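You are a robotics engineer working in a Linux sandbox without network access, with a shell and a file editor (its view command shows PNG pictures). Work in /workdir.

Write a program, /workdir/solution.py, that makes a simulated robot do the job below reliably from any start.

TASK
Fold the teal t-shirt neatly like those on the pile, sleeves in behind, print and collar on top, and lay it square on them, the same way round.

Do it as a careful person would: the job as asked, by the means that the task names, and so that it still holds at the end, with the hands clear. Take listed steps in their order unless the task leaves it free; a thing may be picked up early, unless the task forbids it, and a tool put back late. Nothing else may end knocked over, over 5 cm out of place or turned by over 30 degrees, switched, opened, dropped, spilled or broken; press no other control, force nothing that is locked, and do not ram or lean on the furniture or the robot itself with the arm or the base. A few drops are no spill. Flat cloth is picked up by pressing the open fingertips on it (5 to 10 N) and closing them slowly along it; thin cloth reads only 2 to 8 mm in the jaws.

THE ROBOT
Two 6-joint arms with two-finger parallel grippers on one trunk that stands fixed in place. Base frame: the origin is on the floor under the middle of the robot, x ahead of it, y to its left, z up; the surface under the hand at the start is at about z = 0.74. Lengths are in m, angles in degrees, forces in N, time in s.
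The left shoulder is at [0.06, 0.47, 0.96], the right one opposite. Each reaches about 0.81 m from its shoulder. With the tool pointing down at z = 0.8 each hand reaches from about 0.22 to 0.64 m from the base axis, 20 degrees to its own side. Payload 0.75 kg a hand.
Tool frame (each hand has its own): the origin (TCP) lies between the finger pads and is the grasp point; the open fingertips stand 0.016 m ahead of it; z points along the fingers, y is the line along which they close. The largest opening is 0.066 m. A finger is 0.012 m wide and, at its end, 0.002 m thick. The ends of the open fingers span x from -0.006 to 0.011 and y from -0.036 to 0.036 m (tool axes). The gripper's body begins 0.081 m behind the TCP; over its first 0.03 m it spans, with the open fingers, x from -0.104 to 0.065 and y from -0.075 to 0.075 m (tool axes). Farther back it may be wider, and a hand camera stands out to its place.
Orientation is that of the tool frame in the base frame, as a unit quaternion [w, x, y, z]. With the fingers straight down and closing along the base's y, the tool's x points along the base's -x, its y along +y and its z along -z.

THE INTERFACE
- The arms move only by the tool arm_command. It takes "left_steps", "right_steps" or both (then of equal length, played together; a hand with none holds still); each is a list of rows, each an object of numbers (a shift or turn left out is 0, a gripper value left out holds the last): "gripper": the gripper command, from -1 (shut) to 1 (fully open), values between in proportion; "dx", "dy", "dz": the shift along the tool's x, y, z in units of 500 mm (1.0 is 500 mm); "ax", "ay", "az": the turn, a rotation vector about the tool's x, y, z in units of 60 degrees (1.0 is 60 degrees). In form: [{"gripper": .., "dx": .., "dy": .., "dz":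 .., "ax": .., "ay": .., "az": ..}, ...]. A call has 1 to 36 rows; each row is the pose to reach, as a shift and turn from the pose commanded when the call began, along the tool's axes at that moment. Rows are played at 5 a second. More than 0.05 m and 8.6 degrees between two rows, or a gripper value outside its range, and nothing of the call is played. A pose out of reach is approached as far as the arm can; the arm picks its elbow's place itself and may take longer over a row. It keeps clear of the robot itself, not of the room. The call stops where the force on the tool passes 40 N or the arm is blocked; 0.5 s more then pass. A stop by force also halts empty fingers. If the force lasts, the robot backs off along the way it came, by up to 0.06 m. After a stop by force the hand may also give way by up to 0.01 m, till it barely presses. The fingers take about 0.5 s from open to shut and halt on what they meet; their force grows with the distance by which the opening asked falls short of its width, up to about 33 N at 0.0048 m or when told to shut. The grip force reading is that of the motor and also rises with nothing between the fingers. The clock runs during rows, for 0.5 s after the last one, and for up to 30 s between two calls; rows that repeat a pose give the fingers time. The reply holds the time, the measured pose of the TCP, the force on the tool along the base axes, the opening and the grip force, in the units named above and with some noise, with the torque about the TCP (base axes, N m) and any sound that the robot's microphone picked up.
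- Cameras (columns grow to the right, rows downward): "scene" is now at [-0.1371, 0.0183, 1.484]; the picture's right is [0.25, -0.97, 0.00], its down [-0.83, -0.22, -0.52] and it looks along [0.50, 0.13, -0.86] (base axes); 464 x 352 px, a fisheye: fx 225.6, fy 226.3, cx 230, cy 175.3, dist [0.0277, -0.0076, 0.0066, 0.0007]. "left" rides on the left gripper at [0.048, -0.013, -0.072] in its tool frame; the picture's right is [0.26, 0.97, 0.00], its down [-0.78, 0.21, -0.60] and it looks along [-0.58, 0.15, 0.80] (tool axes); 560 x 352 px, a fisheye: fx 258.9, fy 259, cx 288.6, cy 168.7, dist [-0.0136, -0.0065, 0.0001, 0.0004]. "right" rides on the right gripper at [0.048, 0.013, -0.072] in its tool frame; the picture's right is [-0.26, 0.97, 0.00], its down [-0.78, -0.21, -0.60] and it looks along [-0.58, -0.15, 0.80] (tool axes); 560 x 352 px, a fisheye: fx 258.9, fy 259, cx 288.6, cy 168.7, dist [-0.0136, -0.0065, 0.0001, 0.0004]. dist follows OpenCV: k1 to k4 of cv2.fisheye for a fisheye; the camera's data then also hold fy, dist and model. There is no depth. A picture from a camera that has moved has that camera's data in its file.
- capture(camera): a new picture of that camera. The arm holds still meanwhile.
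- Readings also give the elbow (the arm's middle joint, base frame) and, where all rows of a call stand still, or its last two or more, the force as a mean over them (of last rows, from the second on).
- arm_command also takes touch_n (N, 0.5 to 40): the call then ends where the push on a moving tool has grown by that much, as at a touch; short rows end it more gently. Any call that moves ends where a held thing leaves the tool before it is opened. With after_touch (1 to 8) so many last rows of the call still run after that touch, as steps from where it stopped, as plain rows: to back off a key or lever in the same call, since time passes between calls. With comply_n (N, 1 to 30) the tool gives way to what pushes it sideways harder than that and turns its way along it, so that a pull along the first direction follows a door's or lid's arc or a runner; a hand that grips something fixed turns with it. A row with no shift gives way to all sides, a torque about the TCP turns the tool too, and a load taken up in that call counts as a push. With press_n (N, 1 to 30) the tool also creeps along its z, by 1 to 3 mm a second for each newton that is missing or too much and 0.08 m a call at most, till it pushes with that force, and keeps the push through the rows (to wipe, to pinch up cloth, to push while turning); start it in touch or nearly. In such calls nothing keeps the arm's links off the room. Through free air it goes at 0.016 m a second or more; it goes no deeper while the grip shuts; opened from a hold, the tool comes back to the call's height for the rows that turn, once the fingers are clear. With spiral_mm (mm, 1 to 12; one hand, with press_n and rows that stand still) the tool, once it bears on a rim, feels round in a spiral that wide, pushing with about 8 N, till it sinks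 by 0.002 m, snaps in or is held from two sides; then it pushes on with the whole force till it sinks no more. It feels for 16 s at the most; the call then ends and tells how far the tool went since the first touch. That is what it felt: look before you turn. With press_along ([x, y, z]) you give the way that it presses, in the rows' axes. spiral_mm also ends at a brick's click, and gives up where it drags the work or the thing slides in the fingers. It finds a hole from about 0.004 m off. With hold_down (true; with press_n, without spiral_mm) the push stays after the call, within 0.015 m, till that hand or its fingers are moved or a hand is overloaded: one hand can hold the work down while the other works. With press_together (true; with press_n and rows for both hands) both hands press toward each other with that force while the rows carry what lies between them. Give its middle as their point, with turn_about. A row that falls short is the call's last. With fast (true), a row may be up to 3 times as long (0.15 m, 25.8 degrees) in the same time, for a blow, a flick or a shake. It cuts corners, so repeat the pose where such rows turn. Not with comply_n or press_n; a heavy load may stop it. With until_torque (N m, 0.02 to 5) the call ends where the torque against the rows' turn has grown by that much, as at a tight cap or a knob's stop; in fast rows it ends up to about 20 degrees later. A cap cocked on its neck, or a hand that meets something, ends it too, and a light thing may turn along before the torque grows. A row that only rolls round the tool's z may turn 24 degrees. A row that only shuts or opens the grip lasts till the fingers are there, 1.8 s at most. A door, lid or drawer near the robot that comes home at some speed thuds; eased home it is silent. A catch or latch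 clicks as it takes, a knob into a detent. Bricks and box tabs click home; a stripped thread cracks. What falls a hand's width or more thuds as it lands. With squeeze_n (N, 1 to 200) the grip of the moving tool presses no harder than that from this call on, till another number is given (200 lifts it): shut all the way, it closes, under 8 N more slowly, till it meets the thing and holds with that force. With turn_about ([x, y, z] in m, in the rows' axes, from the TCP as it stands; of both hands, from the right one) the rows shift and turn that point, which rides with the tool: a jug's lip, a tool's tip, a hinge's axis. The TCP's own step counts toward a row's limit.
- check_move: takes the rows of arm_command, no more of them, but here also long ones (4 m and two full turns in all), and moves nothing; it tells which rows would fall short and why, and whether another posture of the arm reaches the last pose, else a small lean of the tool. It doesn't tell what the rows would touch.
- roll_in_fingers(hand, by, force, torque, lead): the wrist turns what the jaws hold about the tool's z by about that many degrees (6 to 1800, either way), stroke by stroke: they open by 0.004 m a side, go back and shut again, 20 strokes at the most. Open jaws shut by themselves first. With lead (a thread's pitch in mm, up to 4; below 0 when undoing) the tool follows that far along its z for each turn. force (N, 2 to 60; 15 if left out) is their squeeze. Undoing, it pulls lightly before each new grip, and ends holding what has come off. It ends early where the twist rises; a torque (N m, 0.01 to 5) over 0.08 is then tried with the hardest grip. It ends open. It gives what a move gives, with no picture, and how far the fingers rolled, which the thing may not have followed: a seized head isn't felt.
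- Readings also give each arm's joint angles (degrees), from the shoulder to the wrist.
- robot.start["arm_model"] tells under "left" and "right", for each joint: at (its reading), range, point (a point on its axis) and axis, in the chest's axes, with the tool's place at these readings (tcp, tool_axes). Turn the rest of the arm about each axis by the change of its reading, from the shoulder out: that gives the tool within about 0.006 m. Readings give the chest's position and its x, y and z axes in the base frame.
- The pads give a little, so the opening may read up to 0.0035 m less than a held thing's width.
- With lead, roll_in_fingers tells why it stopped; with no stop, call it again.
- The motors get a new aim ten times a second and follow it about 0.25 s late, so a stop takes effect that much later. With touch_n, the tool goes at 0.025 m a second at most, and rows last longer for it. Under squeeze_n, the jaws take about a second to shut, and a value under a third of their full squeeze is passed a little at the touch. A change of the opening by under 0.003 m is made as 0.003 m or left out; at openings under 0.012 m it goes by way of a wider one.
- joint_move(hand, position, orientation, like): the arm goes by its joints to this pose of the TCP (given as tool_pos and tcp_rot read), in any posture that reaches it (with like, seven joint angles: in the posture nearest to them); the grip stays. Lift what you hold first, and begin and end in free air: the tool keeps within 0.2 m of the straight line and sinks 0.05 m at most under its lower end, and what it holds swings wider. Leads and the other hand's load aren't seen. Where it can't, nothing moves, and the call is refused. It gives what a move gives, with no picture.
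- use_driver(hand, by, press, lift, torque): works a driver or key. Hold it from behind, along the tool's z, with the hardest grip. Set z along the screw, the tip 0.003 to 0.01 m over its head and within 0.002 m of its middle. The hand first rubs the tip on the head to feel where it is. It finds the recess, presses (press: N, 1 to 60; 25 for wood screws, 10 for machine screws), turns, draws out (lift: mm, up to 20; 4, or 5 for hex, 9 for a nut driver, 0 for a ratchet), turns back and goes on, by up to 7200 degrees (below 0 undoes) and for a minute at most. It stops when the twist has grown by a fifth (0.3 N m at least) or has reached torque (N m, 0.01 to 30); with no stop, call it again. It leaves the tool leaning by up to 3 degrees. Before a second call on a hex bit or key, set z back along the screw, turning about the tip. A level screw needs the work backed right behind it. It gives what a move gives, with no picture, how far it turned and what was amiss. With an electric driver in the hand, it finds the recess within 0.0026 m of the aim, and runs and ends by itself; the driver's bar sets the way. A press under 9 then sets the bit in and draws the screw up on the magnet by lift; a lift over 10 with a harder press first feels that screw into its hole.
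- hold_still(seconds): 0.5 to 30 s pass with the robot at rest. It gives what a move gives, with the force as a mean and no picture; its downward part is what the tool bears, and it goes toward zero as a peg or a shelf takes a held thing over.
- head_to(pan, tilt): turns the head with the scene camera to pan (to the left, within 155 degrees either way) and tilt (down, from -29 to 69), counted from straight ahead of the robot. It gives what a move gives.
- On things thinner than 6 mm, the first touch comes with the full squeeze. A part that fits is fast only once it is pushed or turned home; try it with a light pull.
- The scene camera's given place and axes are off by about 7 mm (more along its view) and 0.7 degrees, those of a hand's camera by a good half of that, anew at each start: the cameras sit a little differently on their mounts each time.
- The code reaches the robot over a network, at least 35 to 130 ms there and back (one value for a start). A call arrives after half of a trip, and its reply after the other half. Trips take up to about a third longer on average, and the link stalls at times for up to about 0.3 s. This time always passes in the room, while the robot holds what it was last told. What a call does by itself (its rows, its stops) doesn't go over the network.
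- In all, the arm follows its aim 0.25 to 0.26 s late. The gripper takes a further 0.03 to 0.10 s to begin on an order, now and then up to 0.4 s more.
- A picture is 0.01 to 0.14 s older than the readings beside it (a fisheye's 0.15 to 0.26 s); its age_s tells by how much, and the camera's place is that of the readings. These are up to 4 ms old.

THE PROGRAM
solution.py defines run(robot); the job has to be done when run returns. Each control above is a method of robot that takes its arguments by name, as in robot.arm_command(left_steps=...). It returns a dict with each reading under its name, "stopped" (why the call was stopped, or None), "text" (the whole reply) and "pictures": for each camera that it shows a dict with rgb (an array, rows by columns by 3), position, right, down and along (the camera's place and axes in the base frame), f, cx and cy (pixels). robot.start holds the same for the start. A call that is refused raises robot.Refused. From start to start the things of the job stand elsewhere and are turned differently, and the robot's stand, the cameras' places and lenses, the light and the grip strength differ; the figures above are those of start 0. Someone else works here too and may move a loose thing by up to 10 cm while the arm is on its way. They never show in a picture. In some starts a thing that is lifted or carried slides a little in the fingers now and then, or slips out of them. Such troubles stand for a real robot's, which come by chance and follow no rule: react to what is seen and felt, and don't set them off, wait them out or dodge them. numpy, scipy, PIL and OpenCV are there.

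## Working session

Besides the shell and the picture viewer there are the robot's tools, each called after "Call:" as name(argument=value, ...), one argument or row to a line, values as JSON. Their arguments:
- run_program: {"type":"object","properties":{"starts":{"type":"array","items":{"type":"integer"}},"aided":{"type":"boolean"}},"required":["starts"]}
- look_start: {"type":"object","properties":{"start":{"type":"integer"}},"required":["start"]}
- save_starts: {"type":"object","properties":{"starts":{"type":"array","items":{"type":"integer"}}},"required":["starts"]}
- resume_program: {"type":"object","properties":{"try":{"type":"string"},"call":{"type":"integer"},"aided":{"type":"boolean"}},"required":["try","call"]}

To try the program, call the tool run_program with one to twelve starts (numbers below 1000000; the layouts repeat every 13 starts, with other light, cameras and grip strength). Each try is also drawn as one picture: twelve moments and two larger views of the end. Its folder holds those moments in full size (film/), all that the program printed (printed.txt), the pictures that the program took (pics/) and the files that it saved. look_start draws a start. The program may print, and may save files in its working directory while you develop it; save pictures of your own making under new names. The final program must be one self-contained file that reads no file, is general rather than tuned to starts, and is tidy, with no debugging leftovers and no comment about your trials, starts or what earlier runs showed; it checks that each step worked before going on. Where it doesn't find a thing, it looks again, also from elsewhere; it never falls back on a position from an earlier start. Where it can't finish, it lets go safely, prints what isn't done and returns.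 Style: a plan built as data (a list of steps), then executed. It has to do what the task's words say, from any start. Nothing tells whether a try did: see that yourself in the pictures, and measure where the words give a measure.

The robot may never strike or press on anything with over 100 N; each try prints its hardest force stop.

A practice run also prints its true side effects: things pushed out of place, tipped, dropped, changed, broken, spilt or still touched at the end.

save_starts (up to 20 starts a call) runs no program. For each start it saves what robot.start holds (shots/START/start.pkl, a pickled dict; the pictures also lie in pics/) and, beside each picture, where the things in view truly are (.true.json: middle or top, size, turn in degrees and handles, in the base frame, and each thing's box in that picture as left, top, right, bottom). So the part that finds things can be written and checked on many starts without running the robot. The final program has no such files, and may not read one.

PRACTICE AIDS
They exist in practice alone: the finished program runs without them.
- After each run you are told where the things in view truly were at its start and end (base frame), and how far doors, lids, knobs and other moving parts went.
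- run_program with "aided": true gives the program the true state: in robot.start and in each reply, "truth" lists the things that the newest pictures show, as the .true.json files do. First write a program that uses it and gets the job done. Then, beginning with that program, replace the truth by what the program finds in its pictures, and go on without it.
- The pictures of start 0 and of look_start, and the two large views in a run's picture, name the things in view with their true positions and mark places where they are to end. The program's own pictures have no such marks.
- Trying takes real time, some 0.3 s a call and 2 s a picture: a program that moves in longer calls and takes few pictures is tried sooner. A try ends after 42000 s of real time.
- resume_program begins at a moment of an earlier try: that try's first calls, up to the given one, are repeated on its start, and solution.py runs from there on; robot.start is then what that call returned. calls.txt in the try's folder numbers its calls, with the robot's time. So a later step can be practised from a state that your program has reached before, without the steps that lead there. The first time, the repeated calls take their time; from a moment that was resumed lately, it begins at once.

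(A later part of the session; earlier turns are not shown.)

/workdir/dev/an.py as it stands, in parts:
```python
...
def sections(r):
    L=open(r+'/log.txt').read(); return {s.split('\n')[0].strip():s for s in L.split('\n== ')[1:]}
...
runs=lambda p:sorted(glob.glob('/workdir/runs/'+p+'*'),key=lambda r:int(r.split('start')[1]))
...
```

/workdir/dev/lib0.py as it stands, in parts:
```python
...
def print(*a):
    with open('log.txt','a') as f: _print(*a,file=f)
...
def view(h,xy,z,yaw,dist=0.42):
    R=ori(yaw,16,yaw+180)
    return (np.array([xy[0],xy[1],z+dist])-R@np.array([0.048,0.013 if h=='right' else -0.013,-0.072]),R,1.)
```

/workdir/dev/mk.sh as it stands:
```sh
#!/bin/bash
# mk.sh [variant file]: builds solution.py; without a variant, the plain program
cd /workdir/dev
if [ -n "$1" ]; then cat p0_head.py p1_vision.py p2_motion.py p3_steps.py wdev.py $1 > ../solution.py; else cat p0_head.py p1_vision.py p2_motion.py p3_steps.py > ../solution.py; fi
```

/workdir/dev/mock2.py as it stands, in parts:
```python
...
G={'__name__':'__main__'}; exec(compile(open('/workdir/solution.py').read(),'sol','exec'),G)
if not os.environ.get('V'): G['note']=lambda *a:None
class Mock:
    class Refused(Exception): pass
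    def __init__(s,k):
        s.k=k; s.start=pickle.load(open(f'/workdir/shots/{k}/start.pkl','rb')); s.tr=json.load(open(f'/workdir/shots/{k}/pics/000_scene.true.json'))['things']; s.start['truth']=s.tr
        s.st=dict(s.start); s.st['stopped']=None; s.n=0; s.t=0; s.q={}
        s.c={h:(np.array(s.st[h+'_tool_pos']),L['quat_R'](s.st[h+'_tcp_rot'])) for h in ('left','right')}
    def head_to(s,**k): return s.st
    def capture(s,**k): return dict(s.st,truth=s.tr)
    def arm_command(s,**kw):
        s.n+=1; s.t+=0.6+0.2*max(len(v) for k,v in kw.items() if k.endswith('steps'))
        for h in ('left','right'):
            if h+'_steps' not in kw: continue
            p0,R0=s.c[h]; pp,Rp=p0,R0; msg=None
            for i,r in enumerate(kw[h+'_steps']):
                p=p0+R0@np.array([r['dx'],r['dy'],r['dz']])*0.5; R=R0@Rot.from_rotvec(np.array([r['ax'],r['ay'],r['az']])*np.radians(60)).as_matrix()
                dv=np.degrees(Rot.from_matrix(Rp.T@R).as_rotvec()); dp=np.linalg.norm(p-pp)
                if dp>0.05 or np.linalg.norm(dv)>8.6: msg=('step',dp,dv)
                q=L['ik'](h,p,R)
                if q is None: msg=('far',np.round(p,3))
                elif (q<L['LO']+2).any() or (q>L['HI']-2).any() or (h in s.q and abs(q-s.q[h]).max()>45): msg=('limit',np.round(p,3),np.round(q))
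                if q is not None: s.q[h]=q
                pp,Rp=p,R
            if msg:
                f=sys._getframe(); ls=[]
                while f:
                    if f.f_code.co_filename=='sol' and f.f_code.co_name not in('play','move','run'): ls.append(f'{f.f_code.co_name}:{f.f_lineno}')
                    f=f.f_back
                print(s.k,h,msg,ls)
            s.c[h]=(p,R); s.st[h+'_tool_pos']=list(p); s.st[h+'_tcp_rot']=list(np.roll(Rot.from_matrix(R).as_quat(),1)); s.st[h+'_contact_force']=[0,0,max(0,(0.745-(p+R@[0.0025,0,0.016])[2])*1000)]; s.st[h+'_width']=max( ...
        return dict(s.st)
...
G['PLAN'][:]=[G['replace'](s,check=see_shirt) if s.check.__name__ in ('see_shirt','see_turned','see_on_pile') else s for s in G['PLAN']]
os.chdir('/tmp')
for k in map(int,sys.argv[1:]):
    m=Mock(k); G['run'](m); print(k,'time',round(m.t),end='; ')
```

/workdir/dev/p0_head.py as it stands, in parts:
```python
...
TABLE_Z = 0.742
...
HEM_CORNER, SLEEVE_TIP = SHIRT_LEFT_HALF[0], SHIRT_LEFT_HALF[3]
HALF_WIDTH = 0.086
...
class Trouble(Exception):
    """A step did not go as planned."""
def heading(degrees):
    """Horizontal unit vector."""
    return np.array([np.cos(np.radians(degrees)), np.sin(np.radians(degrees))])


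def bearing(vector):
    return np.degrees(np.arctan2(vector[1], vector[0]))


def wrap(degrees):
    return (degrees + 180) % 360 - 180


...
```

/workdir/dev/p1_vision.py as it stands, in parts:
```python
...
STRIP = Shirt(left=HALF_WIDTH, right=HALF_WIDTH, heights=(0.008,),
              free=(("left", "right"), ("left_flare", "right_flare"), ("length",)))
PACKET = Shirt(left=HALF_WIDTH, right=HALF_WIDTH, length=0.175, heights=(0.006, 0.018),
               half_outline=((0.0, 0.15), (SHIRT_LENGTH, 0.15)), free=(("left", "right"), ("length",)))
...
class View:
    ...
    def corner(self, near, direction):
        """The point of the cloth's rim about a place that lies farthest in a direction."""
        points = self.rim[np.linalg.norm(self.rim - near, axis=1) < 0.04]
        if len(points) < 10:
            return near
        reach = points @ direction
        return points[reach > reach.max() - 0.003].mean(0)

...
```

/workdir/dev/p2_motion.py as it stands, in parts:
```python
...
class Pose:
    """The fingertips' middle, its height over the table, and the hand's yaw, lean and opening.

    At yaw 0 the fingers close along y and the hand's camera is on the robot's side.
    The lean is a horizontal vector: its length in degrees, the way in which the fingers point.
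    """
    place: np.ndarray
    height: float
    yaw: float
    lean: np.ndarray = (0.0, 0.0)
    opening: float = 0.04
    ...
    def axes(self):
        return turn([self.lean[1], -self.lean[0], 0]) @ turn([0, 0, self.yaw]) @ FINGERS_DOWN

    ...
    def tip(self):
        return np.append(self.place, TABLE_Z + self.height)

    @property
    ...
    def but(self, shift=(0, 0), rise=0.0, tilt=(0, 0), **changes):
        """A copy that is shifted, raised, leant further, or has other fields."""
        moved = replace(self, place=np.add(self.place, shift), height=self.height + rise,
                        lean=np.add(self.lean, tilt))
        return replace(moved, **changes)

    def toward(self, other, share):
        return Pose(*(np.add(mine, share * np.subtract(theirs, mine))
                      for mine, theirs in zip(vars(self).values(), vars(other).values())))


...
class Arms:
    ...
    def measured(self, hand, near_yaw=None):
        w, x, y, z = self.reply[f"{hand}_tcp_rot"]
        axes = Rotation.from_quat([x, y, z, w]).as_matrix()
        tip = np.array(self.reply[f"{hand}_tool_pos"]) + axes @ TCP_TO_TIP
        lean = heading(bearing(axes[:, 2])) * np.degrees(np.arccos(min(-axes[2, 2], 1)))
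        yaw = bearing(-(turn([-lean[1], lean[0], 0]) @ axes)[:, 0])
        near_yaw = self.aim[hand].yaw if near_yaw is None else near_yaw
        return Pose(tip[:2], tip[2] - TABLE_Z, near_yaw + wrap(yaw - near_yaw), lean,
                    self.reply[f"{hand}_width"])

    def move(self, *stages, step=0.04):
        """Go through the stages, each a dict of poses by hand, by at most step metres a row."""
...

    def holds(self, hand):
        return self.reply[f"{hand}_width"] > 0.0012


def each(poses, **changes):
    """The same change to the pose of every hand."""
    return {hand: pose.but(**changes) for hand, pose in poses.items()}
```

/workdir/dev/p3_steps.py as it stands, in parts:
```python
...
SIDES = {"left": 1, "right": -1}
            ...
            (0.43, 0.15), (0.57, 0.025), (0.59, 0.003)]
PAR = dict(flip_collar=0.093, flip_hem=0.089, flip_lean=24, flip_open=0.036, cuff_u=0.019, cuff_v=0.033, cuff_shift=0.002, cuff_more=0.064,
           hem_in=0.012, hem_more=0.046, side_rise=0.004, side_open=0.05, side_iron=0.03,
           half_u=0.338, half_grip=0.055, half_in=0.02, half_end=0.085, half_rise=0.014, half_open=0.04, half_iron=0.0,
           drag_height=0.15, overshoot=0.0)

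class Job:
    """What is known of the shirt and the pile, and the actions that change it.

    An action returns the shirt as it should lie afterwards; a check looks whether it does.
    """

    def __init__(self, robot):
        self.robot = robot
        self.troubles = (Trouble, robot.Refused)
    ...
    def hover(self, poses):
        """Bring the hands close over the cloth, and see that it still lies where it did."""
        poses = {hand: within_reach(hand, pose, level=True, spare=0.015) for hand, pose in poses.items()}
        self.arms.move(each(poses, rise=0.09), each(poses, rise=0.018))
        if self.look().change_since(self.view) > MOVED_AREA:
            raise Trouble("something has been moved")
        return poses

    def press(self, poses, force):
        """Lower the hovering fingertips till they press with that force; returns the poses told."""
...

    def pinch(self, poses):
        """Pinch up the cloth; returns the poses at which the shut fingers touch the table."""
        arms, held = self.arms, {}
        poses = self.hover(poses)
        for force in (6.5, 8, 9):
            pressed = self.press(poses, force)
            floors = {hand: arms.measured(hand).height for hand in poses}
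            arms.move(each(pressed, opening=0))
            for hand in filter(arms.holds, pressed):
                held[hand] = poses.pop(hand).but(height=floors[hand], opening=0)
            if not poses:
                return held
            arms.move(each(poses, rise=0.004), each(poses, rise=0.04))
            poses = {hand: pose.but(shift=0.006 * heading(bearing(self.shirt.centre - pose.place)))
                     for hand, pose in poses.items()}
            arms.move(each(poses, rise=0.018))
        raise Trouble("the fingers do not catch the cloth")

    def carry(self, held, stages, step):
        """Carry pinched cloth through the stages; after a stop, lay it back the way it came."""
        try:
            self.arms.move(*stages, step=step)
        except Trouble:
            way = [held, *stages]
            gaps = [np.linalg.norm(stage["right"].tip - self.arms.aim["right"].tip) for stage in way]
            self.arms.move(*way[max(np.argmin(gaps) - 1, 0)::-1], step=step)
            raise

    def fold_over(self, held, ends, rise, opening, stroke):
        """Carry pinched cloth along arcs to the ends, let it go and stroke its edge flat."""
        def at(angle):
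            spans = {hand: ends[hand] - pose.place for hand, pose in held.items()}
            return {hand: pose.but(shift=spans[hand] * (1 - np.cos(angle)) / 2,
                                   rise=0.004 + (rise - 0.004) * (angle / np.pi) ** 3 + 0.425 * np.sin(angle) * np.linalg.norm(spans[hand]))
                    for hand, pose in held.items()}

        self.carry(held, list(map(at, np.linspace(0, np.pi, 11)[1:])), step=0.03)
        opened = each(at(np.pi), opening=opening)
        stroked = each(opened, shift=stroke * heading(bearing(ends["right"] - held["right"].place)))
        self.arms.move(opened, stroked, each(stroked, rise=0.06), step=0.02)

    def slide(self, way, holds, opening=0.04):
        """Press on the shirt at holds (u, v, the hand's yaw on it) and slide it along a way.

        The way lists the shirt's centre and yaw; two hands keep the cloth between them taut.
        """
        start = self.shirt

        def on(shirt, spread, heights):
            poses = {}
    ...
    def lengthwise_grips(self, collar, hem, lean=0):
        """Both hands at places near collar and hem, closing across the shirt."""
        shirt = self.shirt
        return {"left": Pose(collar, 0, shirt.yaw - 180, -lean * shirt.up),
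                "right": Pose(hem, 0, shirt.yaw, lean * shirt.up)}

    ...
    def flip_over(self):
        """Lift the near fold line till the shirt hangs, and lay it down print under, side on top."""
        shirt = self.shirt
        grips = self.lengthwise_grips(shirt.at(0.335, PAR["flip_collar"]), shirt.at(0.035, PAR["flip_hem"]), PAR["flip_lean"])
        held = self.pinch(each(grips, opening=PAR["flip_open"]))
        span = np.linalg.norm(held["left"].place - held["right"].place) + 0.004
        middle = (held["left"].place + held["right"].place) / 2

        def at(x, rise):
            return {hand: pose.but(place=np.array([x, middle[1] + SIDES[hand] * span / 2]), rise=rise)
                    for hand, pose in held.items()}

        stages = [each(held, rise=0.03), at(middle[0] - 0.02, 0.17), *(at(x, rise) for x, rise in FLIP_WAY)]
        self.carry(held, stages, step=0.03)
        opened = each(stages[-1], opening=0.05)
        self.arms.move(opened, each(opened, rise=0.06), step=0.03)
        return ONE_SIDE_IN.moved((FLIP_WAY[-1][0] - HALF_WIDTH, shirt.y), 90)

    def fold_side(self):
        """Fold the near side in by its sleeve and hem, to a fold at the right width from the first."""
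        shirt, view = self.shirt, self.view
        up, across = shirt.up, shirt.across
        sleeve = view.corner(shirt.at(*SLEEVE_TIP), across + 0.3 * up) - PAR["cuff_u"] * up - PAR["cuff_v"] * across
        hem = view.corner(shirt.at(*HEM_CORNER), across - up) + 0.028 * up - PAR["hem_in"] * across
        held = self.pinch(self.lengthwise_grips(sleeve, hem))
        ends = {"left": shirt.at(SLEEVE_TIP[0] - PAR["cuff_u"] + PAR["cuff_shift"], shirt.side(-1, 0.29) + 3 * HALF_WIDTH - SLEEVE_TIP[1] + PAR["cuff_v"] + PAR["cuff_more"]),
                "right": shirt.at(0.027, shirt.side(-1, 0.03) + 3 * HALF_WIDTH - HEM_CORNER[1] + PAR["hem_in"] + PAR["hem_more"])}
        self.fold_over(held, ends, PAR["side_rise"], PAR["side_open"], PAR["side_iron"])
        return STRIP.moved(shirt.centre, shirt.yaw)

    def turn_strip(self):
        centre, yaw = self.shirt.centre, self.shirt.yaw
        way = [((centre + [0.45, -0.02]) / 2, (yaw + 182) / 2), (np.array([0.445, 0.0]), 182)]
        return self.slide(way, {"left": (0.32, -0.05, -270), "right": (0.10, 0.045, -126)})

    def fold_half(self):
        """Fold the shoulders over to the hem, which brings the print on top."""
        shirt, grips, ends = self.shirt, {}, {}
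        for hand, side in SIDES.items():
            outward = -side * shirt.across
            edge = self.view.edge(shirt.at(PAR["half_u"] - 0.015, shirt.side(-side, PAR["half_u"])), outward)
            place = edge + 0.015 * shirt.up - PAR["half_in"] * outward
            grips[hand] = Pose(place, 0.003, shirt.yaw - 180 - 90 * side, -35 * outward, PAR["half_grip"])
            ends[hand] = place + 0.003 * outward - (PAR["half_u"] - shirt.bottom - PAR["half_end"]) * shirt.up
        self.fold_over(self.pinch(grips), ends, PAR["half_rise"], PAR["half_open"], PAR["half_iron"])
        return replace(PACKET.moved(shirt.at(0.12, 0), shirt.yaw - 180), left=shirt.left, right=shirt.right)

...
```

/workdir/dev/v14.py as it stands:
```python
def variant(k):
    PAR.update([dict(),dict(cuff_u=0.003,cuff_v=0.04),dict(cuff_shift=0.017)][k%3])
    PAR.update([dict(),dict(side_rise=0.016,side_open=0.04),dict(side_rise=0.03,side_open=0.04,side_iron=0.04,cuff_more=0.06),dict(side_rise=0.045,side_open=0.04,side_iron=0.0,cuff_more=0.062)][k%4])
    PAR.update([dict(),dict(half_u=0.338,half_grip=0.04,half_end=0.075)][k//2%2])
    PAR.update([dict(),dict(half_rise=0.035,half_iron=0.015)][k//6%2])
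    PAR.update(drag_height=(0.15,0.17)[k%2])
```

View /workdir/dev/t.png

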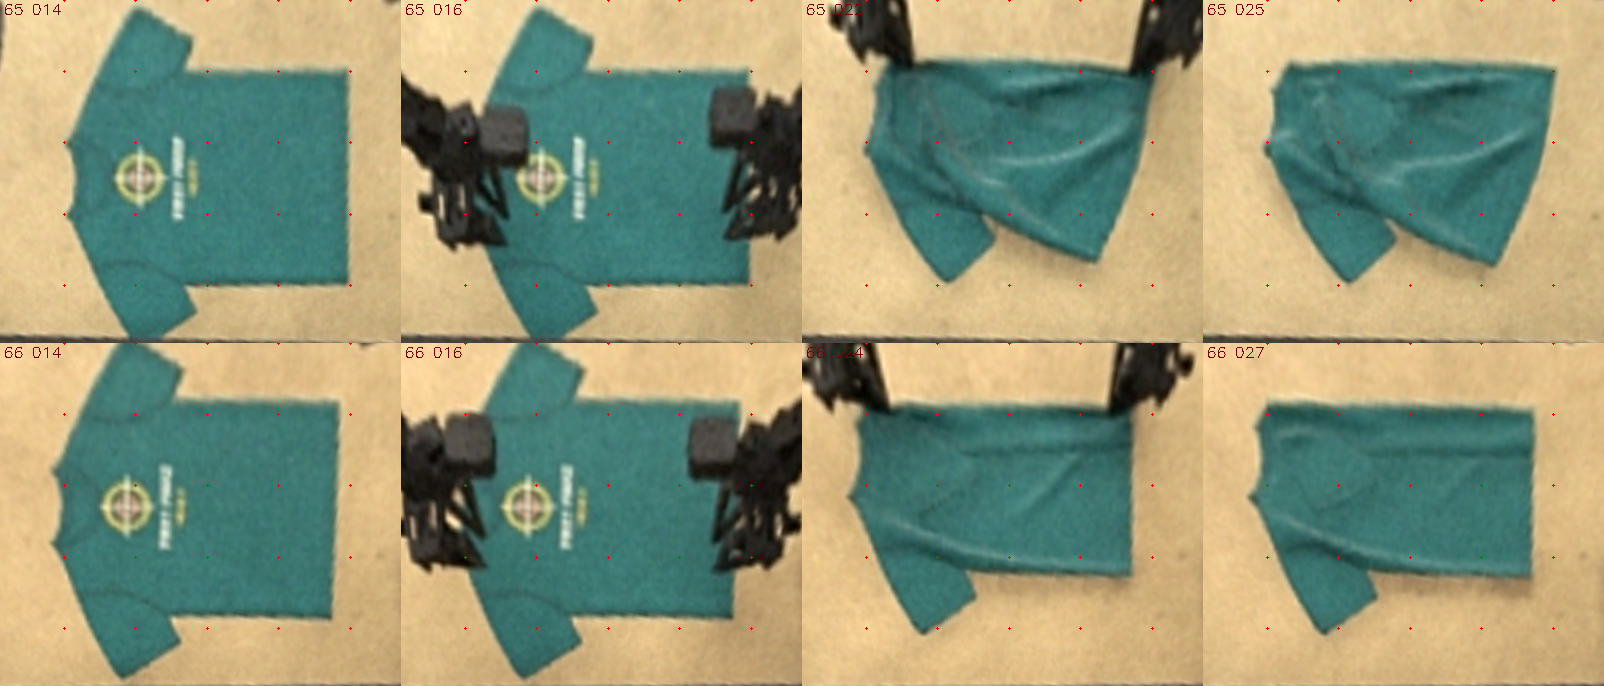

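```bash
cd /workdir/dev; python3 - <<'E'
import re,numpy as np,collections
from an import *
L={}; exec(open('lib0.py').read(),L); print(L['LO'],L['HI'])
D=collections.defaultdict(list)
for r in runs('013')+runs('014'):
    for k,s in sections(r).items():
        prev={}
        for l in s.split('\n'):
            for h,ht,f,w in re.findall(r'([lr]) aim=\[.*?\] h=(\S+) err=\[.*?\] Fz=(\S+) w=(\S+)',l):
                w=float(w)
                if w<0.015 and prev.get(h,0)>0.02: D[k,h].append(w)
                prev[h]=w
for k,v in D.items(): print(k,' '.join(f'{x*1e3:.1f}' for x in sorted(v)))
E
```

```text
[-175 -104    2 -175    5 -175] [175  70 178 175 126 175]
('flip_over', 'l') 2.6 2.7 2.7 2.8 2.8 2.9 3.0 3.1 3.2 3.2 3.4 3.5 3.5 3.6 3.6 3.8 3.8 3.8 4.0 4.2 4.3 4.4 4.5 5.9
('flip_over', 'r') 1.8 2.9 3.0 3.0 3.0 3.1 3.1 3.1 3.2 3.2 3.4 3.6 3.6 3.8 3.8 4.0 4.0 4.0 4.0 4.2 4.2 4.4 4.5 7.4
('fold_side', 'l') 1.9 2.1 2.1 2.2 2.3 2.4 2.4 2.5 2.6 2.8 2.8 2.9 3.2 3.2 3.4 3.5 3.6 3.6 3.6 3.8 3.8 4.0 4.1 4.8
('fold_side', 'r') 0.0 0.0 0.0 1.4 1.7 1.9 2.8 3.0 3.2 3.4 3.6 3.6 3.7 3.8 3.8 3.8 3.8 3.9 3.9 4.0 4.0 4.0 4.0 4.0 4.0 4.3 4.6
('fold_half', 'l') 2.8 3.0 3.1 3.4 3.4 3.4 3.5 3.6 3.8 3.8 3.8 3.8 4.0 4.0 4.0 4.2 4.5 4.6 4.6 4.9 5.3 5.9 6.3 7.0
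('fold_half', 'r') 2.5 2.5 2.9 3.0 3.2 3.5 3.6 3.6 3.6 3.7 3.9 3.9 4.1 4.3 4.6 5.0 5.3 5.4 5.5 5.9 6.2 6.5 6.5 8.0
('draw_on_pile', 'r') 0.0 0.0 0.0 0.0 0.0 0.0 1.8 1.9 2.5 2.6 3.2 3.7 4.2 4.3 4.3 4.3 4.6 4.8 4.8 4.9 5.3 5.9 6.0 6.2 6.4 6.6 6.8 7.4 8.5
```

```bash
cd /workdir/dev; mkdir -p old14; cp p?_*.py wdev.py old14/; python3 - <<'E'
s=open('p2_motion.py').read()
s=s.replace('''    """The fingertips' middle, its height over the table, and the hand's yaw, lean and opening.
''','''    """The fingertips' middle, the lower one's height, and the hand's yaw, lean and opening.
''')
s=s.replace('''        return np.append(self.place, TABLE_Z + self.height)
''','''        return np.append(self.place, TABLE_Z + self.height + abs(self.axes[2, 1]) * self.opening / 2)
''')
s=s.replace('''        return Pose(tip[:2], tip[2] - TABLE_Z, near_yaw + wrap(yaw - near_yaw), lean,
                    self.reply[f"{hand}_width"])
''','''        pose = Pose(tip[:2], 0.0, near_yaw + wrap(yaw - near_yaw), lean, self.reply[f"{hand}_width"])
        return pose.but(height=tip[2] - pose.tip[2])
''')
s=s.replace('''    def holds(self, hand):
        return self.reply[f"{hand}_width"] > 0.0012
''','''    def width(self, hand):
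        return self.reply[f"{hand}_width"]
''')
open('p2_motion.py','w').write(s)
s=open('p3_steps.py').read()
a=s.index('PAR = dict('); b=s.index('class Job')
s=s[:a]+'''PAR = dict(side_alpha=0, side_lean=0, side_more=0.016, side_iron=0.025,
           half_alpha=90, half_lean=35, half_u=0.345, half_grip=0.05, half_in=0.008, half_draw=0.016, half_end=0.048, half_rise=0.012, half_open=0.035, half_iron=0.025,
           drag_height=0.155, overshoot=-0.008)


'''+s[b:]
a=s.index('    def pinch('); b=s.index('    def carry(')
s=s[:a]+'''    def pinch(self, poses, draw=0.0, least=0.0012):
        """Pinch up the cloth; returns the poses at which the shut fingers touch the table.

        As they shut, the hands come nearer to each other by draw each; least is the thinnest bite.
        """
        arms, held = self.arms, {}
        poses = self.hover(poses)
        middle = np.mean([pose.place for pose in poses.values()], axis=0)
        shifts = {hand: draw * heading(bearing(middle - pose.place)) for hand, pose in poses.items()}
        for force in (6.5, 8, 9):
            pressed = self.press(poses, force)
            floors = {hand: arms.measured(hand).height for hand in poses}
            arms.move({hand: pose.but(shifts[hand], opening=0) for hand, pose in pressed.items()}, step=0.007)
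            for hand in pressed:
                if arms.width(hand) > least:
                    held[hand] = poses.pop(hand).but(shifts[hand], height=floors[hand], opening=0)
            if not poses:
                return held
            arms.move(each(poses, rise=0.004), each(poses, rise=0.04))
            poses = {hand: pose.but(shift=0.006 * heading(bearing(self.shirt.centre - pose.place)))
                     for hand, pose in poses.items()}
            arms.move(each(poses, rise=0.018))
        raise Trouble("the fingers do not catch the cloth")

'''+s[b:]
a=s.index('    def fold_over('); b=s.index('    def slide(')
s=s[:a]+'''    def fold_over(self, held, ends, opening, stroke):
        """Carry pinched cloth along arcs to the end poses, let it go and stroke its edge flat."""
        def at(angle):
            return {hand: pose.toward(ends[hand], (1 - np.cos(angle)) / 2).but(
                        rise=0.003 + 0.425 * np.sin(angle) * np.linalg.norm(ends[hand].place - pose.place))
                    for hand, pose in held.items()}

        self.carry(held, list(map(at, np.linspace(0, np.pi, 11)[1:])), step=0.03)
        opened = each(at(np.pi), opening=opening)
        stroked = {hand: pose.but(shift=stroke * heading(pose.yaw + 90 * SIDES[hand])) for hand, pose in opened.items()}
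        self.arms.move(opened, stroked, each(stroked, rise=0.06), step=0.02)

'''+s[b:]
s=s.replace('''shirt.at(0.335, PAR["flip_collar"]), shirt.at(0.035, PAR["flip_hem"]), PAR["flip_lean"])''','''shirt.at(0.335, 0.093), shirt.at(0.035, 0.089), 24)''').replace('''self.pinch(each(grips, opening=PAR["flip_open"]))''','''self.pinch(each(grips, opening=0.036), least=0.0022)''')
a=s.index('        sleeve = view.corner('); b=s.index('        return STRIP.moved')
s=s[:a]+'''        sleeve = view.corner(shirt.at(*SLEEVE_TIP), across + 0.3 * up)
        hem = view.corner(shirt.at(*HEM_CORNER), across - up)
        mirror = {"left": shirt.side(-1, 0.29) + 3 * HALF_WIDTH, "right": shirt.side(-1, 0.03) + 3 * HALF_WIDTH}
        if PAR["side_alpha"] == 0:
            held = self.pinch(self.lengthwise_grips(sleeve - 0.019 * up - 0.033 * across, hem + 0.028 * up - 0.012 * across))
            ends = {"left": held["left"].but(place=shirt.at(0.295, mirror["left"] - 0.2 + 0.064)),
                    "right": held["right"].but(place=shirt.at(0.027, mirror["right"] - 0.139 + 0.046))}
            self.fold_over(held, ends, 0.05, 0.03)
        else:
            alpha = PAR["side_alpha"]
            grips = self.lengthwise_grips(view.edge(sleeve + 0.02 * up - 0.035 * across, up) - 0.012 * up, hem + 0.01 * up - 0.018 * across)
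            held = self.pinch({hand: pose.but(yaw=pose.yaw - SIDES[hand] * alpha) for hand, pose in grips.items()}, draw=0.013)
            places = {"left": shirt.at(0.299, mirror["left"] - 0.196 + PAR["side_more"]), "right": shirt.at(0.023, mirror["right"] - 0.133 + PAR["side_more"])}
            ends = {hand: held[hand].but(place=places[hand], yaw=grips[hand].yaw + side * alpha, lean=-side * up * PAR["side_lean"]) for hand, side in SIDES.items()}
            self.fold_over(held, ends, 0.035, PAR["side_iron"])
'''+s[b:]
a=s.index('        shirt, grips, ends = self.shirt, {}, {}'); b=s.index('        return replace(PACKET.moved')
s=s[:a]+'''        shirt, grips, alpha = self.shirt, {}, PAR["half_alpha"]
        for hand, side in SIDES.items():
            outward = -side * shirt.across
            edge = self.view.edge(shirt.at(0.33, shirt.side(-side, 0.33)), outward)
            place = edge + (PAR["half_u"] - 0.33) * shirt.up - PAR["half_in"] * outward
            grips[hand] = Pose(place, 0.002, shirt.yaw - 180 - (90 + alpha) * side, -PAR["half_lean"] * outward, PAR["half_grip"])
        held = self.pinch(grips, draw=PAR["half_draw"])
        travel = -(PAR["half_u"] - shirt.bottom - PAR["half_end"]) * shirt.up
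        ends = {hand: held[hand].but(travel - 0.003 * side * shirt.across, PAR["half_rise"], yaw=held[hand].yaw + 2 * alpha * side, lean=35 * side * shirt.across)
                for hand, side in SIDES.items()}
        self.fold_over(held, ends, PAR["half_open"], PAR["half_iron"])
'''+s[b:]
open('p3_steps.py','w').write(s)
open('v15.py','w').write('''def variant(k):
    k=min(k,8) if k<10 else k-1
    PAR.update([dict(),dict(side_alpha=90),dict(side_alpha=70,side_lean=20)][k%3])
    PAR.update([dict(),
                dict(half_lean=22,half_grip=0.045),
                dict(half_alpha=50,half_lean=30,half_u=0.352,half_in=0.012,half_draw=0.01,half_end=0.053),
                dict(half_alpha=0,half_u=0.36,half_grip=0.045,half_in=0.015,half_draw=0,half_end=0.056,half_open=0.03,half_iron=0.03)][k%4])
''')
E
./mk.sh v15.py; python3 mock2.py 0 1 2 3 4 5 6 7 8 10 11 12
```

```text
0 left ('limit', array([0.287, 0.082, 0.825]), array([ -51.,   21.,  120.,  -64.,   23., -176.])) ['hover:591', 'g:856', 'pinch:616', 'g:856', 'fold_half:760', 'carry_out:507', 'g:856']
0 right ('limit', array([ 0.293, -0.093,  0.825]), array([ 48.,  21., 119.,  62.,  27., 172.])) ['hover:591', 'g:856', 'pinch:616', 'g:856', 'fold_half:760', 'carry_out:507', 'g:856']
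0 left ('limit', array([0.305, 0.066, 0.796]), array([-50.,  28., 114., -68.,  22., 178.])) ['carry:637', 'g:856', 'fold_over:651', 'g:856', 'fold_half:764', 'carry_out:507', 'g:856']
0 right ('limit', array([ 0.321, -0.075,  0.814]), array([  47.,   26.,  112.,   59.,   28., -169.])) ['carry:637', 'g:856', 'fold_over:651', 'g:856', 'fold_half:764', 'carry_out:507', 'g:856']
The shirt lies folded on the pile.
0 time 104; The shirt lies folded on the pile.
1 time 109; The shirt lies folded on the pile.
2 time 102; The shirt lies folded on the pile.
3 time 102; The shirt lies folded on the pile.
4 time 101; The shirt lies folded on the pile.
5 time 104; The shirt lies folded on the pile.
6 time 102; The shirt lies folded on the pile.
7 time 104; The shirt lies folded on the pile.
8 time 100; The shirt lies folded on the pile.
10 time 99; The shirt lies folded on the pile.
11 time 106; The shirt lies folded on the pile.
12 time 100; 
```

```bash
cd /workdir/dev; sed -i 's/half_alpha=90/half_alpha=78/' p3_steps.py; ./mk.sh v15.py; python3 mock2.py 0 1 2 3 4 5 6 7 8 10 11 12 | grep -v '^The\|time [0-9]*; The shirt lies folded on the pile.$'
```

```text
0 left ('limit', array([0.287, 0.081, 0.789]), array([ -51.,   26.,  120.,  -78.,   21., -173.])) ['hover:591', 'g:856', 'pinch:616', 'g:856', 'fold_half:760', 'carry_out:507', 'g:856']
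0 right ('limit', array([ 0.293, -0.092,  0.789]), array([ 48.,  26., 120.,  74.,  25., 171.])) ['hover:591', 'g:856', 'pinch:616', 'g:856', 'fold_half:760', 'carry_out:507', 'g:856']
0 left ('limit', array([0.306, 0.066, 0.797]), array([-50.,  28., 114., -68.,  22., 167.])) ['carry:637', 'g:856', 'fold_over:651', 'g:856', 'fold_half:764', 'carry_out:507', 'g:856']
0 right ('limit', array([ 0.311, -0.075,  0.797]), array([  48.,   28.,  114.,   66.,   26., -171.])) ['carry:637', 'g:856', 'fold_over:651', 'g:856', 'fold_half:764', 'carry_out:507', 'g:856']
0 left ('limit', array([0.594, 0.103, 0.761]), array([-25.,  68.,  40., -36.,  60.,  -0.])) ['fold_over:654', 'g:856', 'fold_half:764', 'carry_out:507', 'g:856']
0 right ('limit', array([ 0.593, -0.07 ,  0.761]), array([28., 68., 42., 40., 52., -6.])) ['fold_over:654', 'g:856', 'fold_half:764', 'carry_out:507', 'g:856']
12 time 100; 
```

```bash
cd /workdir/dev; sed -i 's/half_alpha=78, half_lean=35/half_alpha=70, half_lean=32/; s/(np.array(\[0.445, 0.0\]), 182)/(np.array([0.44, 0.0]), 182)/' p3_steps.py; sed -i 's/dict(half_lean=22,half_grip=0.045)/dict(half_alpha=85,half_lean=22,half_grip=0.045)/; s/half_alpha=50/half_alpha=45/' v15.py; ./mk.sh v15.py; python3 mock2.py 0 1 2 3 4 5 6 7 8 10 11 12 | grep -v '^The\|time [0-9]*; The shirt lies folded on the pile.$'
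```

```text
0 left ('limit', array([0.282, 0.08 , 0.766]), array([-52.,  30., 119., -76.,  19., 176.])) ['press:603', 'pinch:620', 'g:856', 'fold_half:760', 'carry_out:507', 'g:856']
0 right ('limit', array([ 0.288, -0.091,  0.766]), array([  50.,   30.,  119.,   72.,   22., -179.])) ['press:603', 'pinch:620', 'g:856', 'fold_half:760', 'carry_out:507', 'g:856']
0 left ('limit', array([0.282, 0.08 , 0.762]), array([-52.,  30., 118., -77.,  18., 178.])) ['press:603', 'pinch:620', 'g:856', 'fold_half:760', 'carry_out:507', 'g:856']
0 right ('limit', array([ 0.288, -0.091,  0.762]), array([ 50.,  30., 118.,  74.,  22., 180.])) ['press:603', 'pinch:620', 'g:856', 'fold_half:760', 'carry_out:507', 'g:856']
0 left ('limit', array([0.282, 0.08 , 0.758]), array([-52.,  31., 118., -79.,  18., 180.])) ['press:603', 'pinch:620', 'g:856', 'fold_half:760', 'carry_out:507', 'g:856']
0 right ('limit', array([ 0.288, -0.091,  0.758]), array([ 50.,  31., 118.,  75.,  22., 178.])) ['press:603', 'pinch:620', 'g:856', 'fold_half:760', 'carry_out:507', 'g:856']
0 left ('limit', array([0.282, 0.08 , 0.754]), array([ -52.,   32.,  118.,  -81.,   18., -178.])) ['press:603', 'pinch:620', 'g:856', 'fold_half:760', 'carry_out:507', 'g:856']
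0 right ('limit', array([ 0.288, -0.091,  0.754]), array([ 50.,  32., 118.,  77.,  22., 176.])) ['press:603', 'pinch:620', 'g:856', 'fold_half:760', 'carry_out:507', 'g:856']
0 left ('limit', array([0.282, 0.08 , 0.751]), array([ -52.,   32.,  118.,  -82.,   18., -177.])) ['press:603', 'pinch:620', 'g:856', 'fold_half:760', 'carry_out:507', 'g:856']
0 right ('limit', array([ 0.288, -0.091,  0.751]), array([ 50.,  32., 118.,  78.,  21., 175.])) ['press:603', 'pinch:620', 'g:856', 'fold_half:760', 'carry_out:507', 'g:856']
0 left ('limit', array([0.283, 0.064, 0.739]), array([ -54.,   36.,  115.,  -83.,   17., -178.])) ['pinch:622', 'g:856', 'fold_half:760', 'carry_out:507', 'g:856']
0 right ('limit', array([ 0.288, -0.075,  0.739]), array([ 51.,  36., 115.,  79.,  21., 176.])) ['pinch:622', 'g:856', 'fold_half:760', 'carry_out:507', 'g:856']
0 left ('limit', array([0.286, 0.064, 0.76 ]), array([-53.,  32., 115., -73.,  18., 171.])) ['carry:637', 'g:856', 'fold_over:651', 'g:856', 'fold_half:764', 'carry_out:507', 'g:856']
0 right ('limit', array([ 0.291, -0.075,  0.76 ]), array([  51.,   32.,  115.,   71.,   22., -174.])) ['carry:637', 'g:856', 'fold_over:651', 'g:856', 'fold_half:764', 'carry_out:507', 'g:856']
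4 time 102; 5 right ('limit', array([ 0.581, -0.078,  0.766]), array([28., 68., 39., 37., 59.,  5.])) ['fold_over:654', 'g:856', 'fold_half:764', 'carry_out:507', 'g:856']
8 time 100; 10 right ('limit', array([ 0.581, -0.078,  0.766]), array([28., 68., 39., 37., 59.,  5.])) ['fold_over:654', 'g:856', 'fold_half:764', 'carry_out:507', 'g:856']
12 time 100; 
```

```bash
cd /workdir/dev; python3 - <<'E'
s=open('mock2.py').read()
s=s.replace("os.chdir('/tmp')","os.chdir('/tmp'); P0=dict(G.get('PAR',{}))").replace("    m=Mock(k);","    G.get('PAR',{}).update(P0); m=Mock(k);")
s=s.replace("            if msg:\n","            if msg and (s.k,h,sys._getframe(4).f_lineno) not in SEEN:\n                SEEN.add((s.k,h,sys._getframe(4).f_lineno))\n").replace("class Mock:","SEEN=set()\nclass Mock:").replace("print(s.k,h,msg,ls)","print(s.k,h,msg,[l for l in ls if l[:2]!='g:'])")
s=s.replace("G['run'](m); print(k,'time',round(m.t),end='; ')","G['print']=lambda t:'lies folded' in t or print(k,t); G['run'](m); print(k,'time',round(m.t),end='; ')")
open('mock2.py','w').write(s)
s=open('p3_steps.py').read()
s=s.replace('''-PAR["half_lean"] * outward, PAR["half_grip"])''','''-PAR["half_lean"] * outward + PAR["half_back"] * shirt.up, PAR["half_grip"])''').replace("half_lean=32,","half_lean=32, half_back=14,").replace("lean=35 * side * shirt.across)","lean=35 * side * shirt.across - 6 * shirt.up)")
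open('p3_steps.py','w').write(s)
s=open('v15.py').read()
s=s.replace("half_lean=22,","half_lean=22,half_back=4,").replace("half_lean=30,","half_lean=30,half_back=0,").replace("half_alpha=0,","half_alpha=0,half_lean=35,half_back=0,")
open('v15.py','w').write(s)
E
./mk.sh v15.py; python3 mock2.py 0 1 2 3 4 5 6 7 8 10 11 12
```

```text
0 right ('limit', array([ 0.588, -0.068,  0.764]), array([29., 68., 39., 35., 55., -9.])) ['fold_over:654', 'fold_half:764', 'carry_out:507']
0 time 101; 1 time 108; 2 time 102; 3 time 97; 4 right ('limit', array([ 0.588, -0.068,  0.764]), array([29., 68., 39., 35., 55., -9.])) ['fold_over:654', 'fold_half:764', 'carry_out:507']
4 time 106; 5 time 109; 6 time 97; 7 time 104; 8 right ('limit', array([ 0.588, -0.068,  0.764]), array([29., 68., 39., 35., 55., -9.])) ['fold_over:654', 'fold_half:764', 'carry_out:507']
8 time 104; 10 time 99; 11 time 106; 12 time 100; 
```

Call:
run_program(
  starts=[78,79,80,81,82,83,84,85,86,88,89,90],
  aided=true,
)

```text
start 78: the program ran to its end; ended at 148 s after 90 calls; force stops 0; side effects: none; picture: runs/015_start78/film.png
truly, at the start (base frame, m): teal t-shirt middle [0.423, 0.035, 0.742], its own corners (two of the hem, then the upper outer ends) [[0.192, 0.142, 0.742], [0.252, -0.153, 0.742], [0.567, -0.171, 0.743], [0.476, 0.28, 0.743]], the middle of its top edge [0.599, 0.07, 0.742], 100% lying open; folded teal t-shirt middle [0.344, -0.401, 0.791], turned -78.0 degrees; folded teal t-shirt middle [0.343, -0.392, 0.77], turned -76.0 degrees; folded teal t-shirt middle [0.34, -0.399, 0.75], turned -79.0 degrees
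truly, at the end (base frame, m): teal t-shirt middle [0.345, -0.389, 0.813], its own corners (two of the hem, then the upper outer ends) [[0.441, -0.338, 0.805], [0.445, -0.398, 0.801], [0.335, -0.467, 0.802], [0.302, -0.378, 0.806]], the middle of its top edge [0.431, -0.398, 0.822], 31% lying open; folded teal t-shirt middle [0.344, -0.401, 0.791], turned -78.0 degrees; folded teal t-shirt middle [0.343, -0.392, 0.77], turned -76.0 degrees; folded teal t-shirt middle [0.34, -0.399, 0.75], turned -79.0 degrees
The shirt lies folded on the pile.

start 79: the program ran to its end; ended at 129 s after 74 calls; force stops 0; side effects: none; picture: runs/015_start79/film.png
truly, at the start (base frame, m): teal t-shirt middle [0.453, 0.061, 0.742], its own corners (two of the hem, then the upper outer ends) [[0.244, 0.206, 0.742], [0.252, -0.095, 0.742], [0.56, -0.166, 0.743], [0.547, 0.294, 0.743]], the middle of its top edge [0.633, 0.066, 0.742], 100% lying open; folded teal t-shirt middle [0.348, -0.386, 0.791], turned -84.0 degrees; folded teal t-shirt middle [0.348, -0.378, 0.77], turned -83.0 degrees; folded teal t-shirt middle [0.343, -0.385, 0.75], turned -86.0 degrees
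truly, at the end (base frame, m): teal t-shirt middle [0.339, -0.377, 0.816], its own corners (two of the hem, then the upper outer ends) [[0.443, -0.342, 0.809], [0.405, -0.442, 0.814], [0.35, -0.381, 0.807], [0.327, -0.349, 0.807]], the middle of its top edge [0.4, -0.397, 0.818], 28% lying open; folded teal t-shirt middle [0.348, -0.386, 0.791], turned -84.0 degrees; folded teal t-shirt middle [0.348, -0.378, 0.77], turned -83.0 degrees; folded teal t-shirt middle [0.343, -0.385, 0.75], turned -86.0 degrees
The shirt lies folded on the pile.

start 80: the program ran to its end; ended at 126 s after 74 calls; force stops 0; side effects: none; picture: runs/015_start80/film.png
truly, at the start (base frame, m): teal t-shirt middle [0.423, 0.016, 0.742], its own corners (two of the hem, then the upper outer ends) [[0.241, 0.195, 0.742], [0.198, -0.103, 0.742], [0.49, -0.226, 0.743], [0.556, 0.23, 0.743]], the middle of its top edge [0.601, -0.01, 0.742], 100% lying open; folded teal t-shirt middle [0.357, -0.362, 0.791], turned -79.0 degrees; folded teal t-shirt middle [0.357, -0.353, 0.77], turned -77.0 degrees; folded teal t-shirt middle [0.353, -0.361, 0.75], turned -80.0 degrees
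truly, at the end (base frame, m): teal t-shirt middle [0.349, -0.36, 0.814], its own corners (two of the hem, then the upper outer ends) [[0.444, -0.325, 0.813], [0.444, -0.362, 0.818], [0.347, -0.388, 0.816], [0.378, -0.398, 0.82]], the middle of its top edge [0.428, -0.365, 0.834], 28% lying open; folded teal t-shirt middle [0.357, -0.362, 0.791], turned -79.0 degrees; folded teal t-shirt middle [0.357, -0.353, 0.77], turned -77.0 degrees; folded teal t-shirt middle [0.353, -0.361, 0.75], turned -80.0 degrees
The shirt lies folded on the pile.

start 81: the program ran to its end; ended at 132 s after 77 calls; force stops 0; side effects: none; picture: runs/015_start81/film.png
truly, at the start (base frame, m): teal t-shirt middle [0.474, -0.041, 0.742], its own corners (two of the hem, then the upper outer ends) [[0.275, 0.117, 0.742], [0.263, -0.184, 0.742], [0.566, -0.275, 0.743], [0.583, 0.185, 0.743]], the middle of its top edge [0.654, -0.048, 0.742], 100% lying open
truly, at the end (base frame, m): teal t-shirt middle [0.45, -0.438, 0.808], its own corners (two of the hem, then the upper outer ends) [[0.544, -0.416, 0.801], [0.519, -0.523, 0.803], [0.35, -0.52, 0.803], [0.491, -0.443, 0.812]], the middle of its top edge [0.535, -0.472, 0.818], 30% lying open; folded teal t-shirt middle [0.453, -0.484, 0.791], turned -112.0 degrees; folded teal t-shirt middle [0.453, -0.48, 0.77], turned -111.0 degrees; folded teal t-shirt middle [0.445, -0.484, 0.75], turned -114.0 degrees
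The shirt lies folded on the pile.

start 82: the program ran to its end; ended at 124 s after 72 calls; force stops 0; side effects: none; picture: runs/015_start82/film.png
truly, at the start (base frame, m): teal t-shirt middle [0.495, -0.087, 0.742], its own corners (two of the hem, then the upper outer ends) [[0.26, 0.01, 0.742], [0.332, -0.282, 0.742], [0.648, -0.286, 0.743], [0.538, 0.161, 0.743]], the middle of its top edge [0.67, -0.044, 0.742], 100% lying open; folded teal t-shirt middle [0.367, -0.467, 0.791], turned -102.0 degrees; folded teal t-shirt middle [0.367, -0.462, 0.77], turned -101.0 degrees; folded teal t-shirt middle [0.36, -0.467, 0.75], turned -104.0 degrees
truly, at the end (base frame, m): teal t-shirt middle [0.353, -0.455, 0.814], its own corners (two of the hem, then the upper outer ends) [[0.464, -0.423, 0.816], [0.392, -0.493, 0.81], [0.339, -0.456, 0.814], [0.377, -0.426, 0.809]], the middle of its top edge [0.421, -0.508, 0.835], 29% lying open; folded teal t-shirt middle [0.367, -0.467, 0.791], turned -102.0 degrees; folded teal t-shirt middle [0.367, -0.462, 0.77], turned -101.0 degrees; folded teal t-shirt middle [0.36, -0.467, 0.75], turned -104.0 degrees
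The shirt lies folded on the pile.

start 83: the program ran to its end; ended at 127 s after 79 calls; force stops 0; side effects: none; picture: runs/015_start83/film.png
truly, at the start (base frame, m): teal t-shirt middle [0.484, 0.015, 0.742], its own corners (two of the hem, then the upper outer ends) [[0.344, 0.227, 0.742], [0.24, -0.056, 0.743], [0.5, -0.236, 0.743], [0.658, 0.197, 0.743]], the middle of its top edge [0.654, -0.047, 0.742], 100% lying open; folded teal t-shirt middle [0.38, -0.409, 0.791], turned -60.0 degrees; folded teal t-shirt middle [0.376, -0.408, 0.77], turned -59.0 degrees; folded teal t-shirt middle [0.375, -0.414, 0.75], turned -61.0 degrees
truly, at the end (base frame, m): teal t-shirt middle [0.381, -0.395, 0.813], its own corners (two of the hem, then the upper outer ends) [[0.465, -0.318, 0.802], [0.478, -0.334, 0.803], [0.407, -0.407, 0.81], [0.37, -0.37, 0.812]], the middle of its top edge [0.452, -0.399, 0.812], 30% lying open; folded teal t-shirt middle [0.38, -0.409, 0.791], turned -60.0 degrees; folded teal t-shirt middle [0.376, -0.408, 0.77], turned -59.0 degrees; folded teal t-shirt middle [0.375, -0.414, 0.75], turned -61.0 degrees
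The shirt lies folded on the pile.

start 84: the program ran to its end; ended at 129 s after 77 calls; force stops 0; side effects: none; picture: runs/015_start84/film.png
truly, at the start (base frame, m): teal t-shirt middle [0.426, -0.061, 0.742], its own corners (two of the hem, then the upper outer ends) [[0.225, 0.095, 0.742], [0.216, -0.206, 0.742], [0.52, -0.294, 0.743], [0.534, 0.166, 0.743]], the middle of its top edge [0.606, -0.067, 0.742], 100% lying open; folded teal t-shirt middle [0.365, -0.437, 0.791], turned -110.0 degrees; folded teal t-shirt middle [0.365, -0.433, 0.77], turned -109.0 degrees; folded teal t-shirt middle [0.357, -0.437, 0.75], turned -111.0 degrees
truly, at the end (base frame, m): teal t-shirt middle [0.348, -0.436, 0.814], its own corners (two of the hem, then the upper outer ends) [[0.439, -0.466, 0.811], [0.417, -0.467, 0.817], [0.358, -0.453, 0.809], [0.334, -0.485, 0.816]], the middle of its top edge [0.418, -0.477, 0.837], 27% lying open; folded teal t-shirt middle [0.365, -0.437, 0.791], turned -110.0 degrees; folded teal t-shirt middle [0.365, -0.433, 0.77], turned -109.0 degrees; folded teal t-shirt middle [0.357, -0.437, 0.75], turned -111.0 degrees
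The shirt lies folded on the pile.

start 85: the program ran to its end; ended at 127 s after 74 calls; force stops 0; side effects: none; picture: runs/015_start85/film.png
truly, at the start (base frame, m): teal t-shirt middle [0.441, -0.047, 0.742], its own corners (two of the hem, then the upper outer ends) [[0.215, 0.069, 0.742], [0.262, -0.228, 0.742], [0.577, -0.259, 0.743], [0.504, 0.196, 0.743]], the middle of its top edge [0.619, -0.019, 0.742], 100% lying open; folded teal t-shirt middle [0.346, -0.446, 0.791], turned -72.0 degrees; folded teal t-shirt middle [0.344, -0.437, 0.77], turned -71.0 degrees; folded teal t-shirt middle [0.341, -0.445, 0.75], turned -73.0 degrees
truly, at the end (base frame, m): teal t-shirt middle [0.322, -0.44, 0.813], its own corners (two of the hem, then the upper outer ends) [[0.405, -0.353, 0.817], [0.427, -0.443, 0.811], [0.341, -0.388, 0.81], [0.341, -0.51, 0.818]], the middle of its top edge [0.406, -0.442, 0.817], 29% lying open; folded teal t-shirt middle [0.346, -0.446, 0.791], turned -72.0 degrees; folded teal t-shirt middle [0.344, -0.437, 0.77], turned -71.0 degrees; folded teal t-shirt middle [0.341, -0.445, 0.75], turned -73.0 degrees
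The shirt lies folded on the pile.

start 86: the program ran to its end; ended at 130 s after 74 calls; force stops 0; side effects: none; picture: runs/015_start86/film.png
truly, at the start (base frame, m): teal t-shirt middle [0.433, -0.077, 0.742], its own corners (two of the hem, then the upper outer ends) [[0.211, 0.048, 0.742], [0.247, -0.251, 0.742], [0.561, -0.293, 0.743], [0.505, 0.164, 0.743]], the middle of its top edge [0.612, -0.055, 0.742], 100% lying open; folded teal t-shirt middle [0.363, -0.419, 0.791], turned -71.0 degrees; folded teal t-shirt middle [0.361, -0.41, 0.77], turned -70.0 degrees; folded teal t-shirt middle [0.358, -0.418, 0.75], turned -72.0 degrees
truly, at the end (base frame, m): teal t-shirt middle [0.354, -0.4, 0.811], its own corners (two of the hem, then the upper outer ends) [[0.44, -0.327, 0.805], [0.448, -0.38, 0.819], [0.372, -0.427, 0.81], [0.361, -0.389, 0.807]], the middle of its top edge [0.433, -0.422, 0.813], 31% lying open; folded teal t-shirt middle [0.363, -0.419, 0.791], turned -71.0 degrees; folded teal t-shirt middle [0.361, -0.41, 0.77], turned -70.0 degrees; folded teal t-shirt middle [0.358, -0.418, 0.75], turned -72.0 degrees
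The shirt lies folded on the pile.

start 88: the program ran to its end; ended at 156 s after 104 calls; force stops 0; side effects: none; picture: runs/015_start88/film.png
truly, at the start (base frame, m): teal t-shirt middle [0.428, 0.04, 0.742], its own corners (two of the hem, then the upper outer ends) [[0.189, 0.127, 0.742], [0.275, -0.162, 0.742], [0.591, -0.152, 0.743], [0.46, 0.29, 0.743]], the middle of its top edge [0.601, 0.091, 0.742], 100% lying open; folded teal t-shirt middle [0.351, -0.337, 0.791], turned -114.0 degrees; folded teal t-shirt middle [0.35, -0.334, 0.77], turned -113.0 degrees; folded teal t-shirt middle [0.342, -0.337, 0.75], turned -116.0 degrees
truly, at the end (base frame, m): teal t-shirt middle [0.339, -0.323, 0.81], its own corners (two of the hem, then the upper outer ends) [[0.454, -0.333, 0.793], [0.433, -0.378, 0.812], [0.284, -0.367, 0.81], [0.379, -0.29, 0.814]], the middle of its top edge [0.393, -0.369, 0.811], 30% lying open; folded teal t-shirt middle [0.328, -0.349, 0.791], turned -112.0 degrees; folded teal t-shirt middle [0.329, -0.344, 0.77], turned -111.0 degrees; folded teal t-shirt middle [0.328, -0.345, 0.75], turned -115.0 degrees
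Could not lay it on the pile: the fingers do not catch the cloth. Trying again.
The shirt lies folded on the pile.

start 89: the program ran to its end; ended at 144 s after 75 calls; force stops 0; side effects: none; picture: runs/015_start89/film.png
truly, at the start (base frame, m): teal t-shirt middle [0.502, -0.089, 0.742], its own corners (two of the hem, then the upper outer ends) [[0.292, 0.056, 0.742], [0.301, -0.245, 0.742], [0.609, -0.316, 0.743], [0.596, 0.144, 0.743]], the middle of its top edge [0.682, -0.084, 0.742], 100% lying open; folded teal t-shirt middle [0.517, -0.494, 0.791], turned -90.0 degrees; folded teal t-shirt middle [0.518, -0.49, 0.77], turned -89.0 degrees; folded teal t-shirt middle [0.513, -0.496, 0.75], turned -92.0 degrees
truly, at the end (base frame, m): teal t-shirt middle [0.491, -0.479, 0.814], its own corners (two of the hem, then the upper outer ends) [[0.59, -0.43, 0.816], [0.573, -0.511, 0.815], [0.513, -0.449, 0.805], [0.507, -0.538, 0.812]], the middle of its top edge [0.571, -0.498, 0.83], 27% lying open; folded teal t-shirt middle [0.516, -0.494, 0.791], turned -90.0 degrees; folded teal t-shirt middle [0.518, -0.49, 0.77], turned -89.0 degrees; folded teal t-shirt middle [0.513, -0.496, 0.75], turned -92.0 degrees
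The shirt lies folded on the pile.

start 90: the program ran to its end; ended at 129 s after 73 calls; force stops 0; side effects: none; picture: runs/015_start90/film.png
truly, at the start (base frame, m): teal t-shirt middle [0.401, 0.07, 0.742], its own corners (two of the hem, then the upper outer ends) [[0.198, 0.224, 0.742], [0.194, -0.077, 0.742], [0.498, -0.162, 0.743], [0.505, 0.298, 0.743]], the middle of its top edge [0.581, 0.067, 0.742], 100% lying open; folded teal t-shirt middle [0.337, -0.327, 0.791], turned -72.0 degrees; folded teal t-shirt middle [0.335, -0.318, 0.77], turned -71.0 degrees; folded teal t-shirt middle [0.332, -0.326, 0.75], turned -73.0 degrees
truly, at the end (base frame, m): teal t-shirt middle [0.32, -0.327, 0.813], its own corners (two of the hem, then the upper outer ends) [[0.392, -0.27, 0.809], [0.395, -0.304, 0.815], [0.343, -0.391, 0.813], [0.368, -0.342, 0.826]], the middle of its top edge [0.409, -0.329, 0.824], 28% lying open; folded teal t-shirt middle [0.337, -0.327, 0.791], turned -72.0 degrees; folded teal t-shirt middle [0.335, -0.318, 0.77], turned -71.0 degrees; folded teal t-shirt middle [0.332, -0.326, 0.75], turned -73.0 degrees
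The shirt lies folded on the pile.
```

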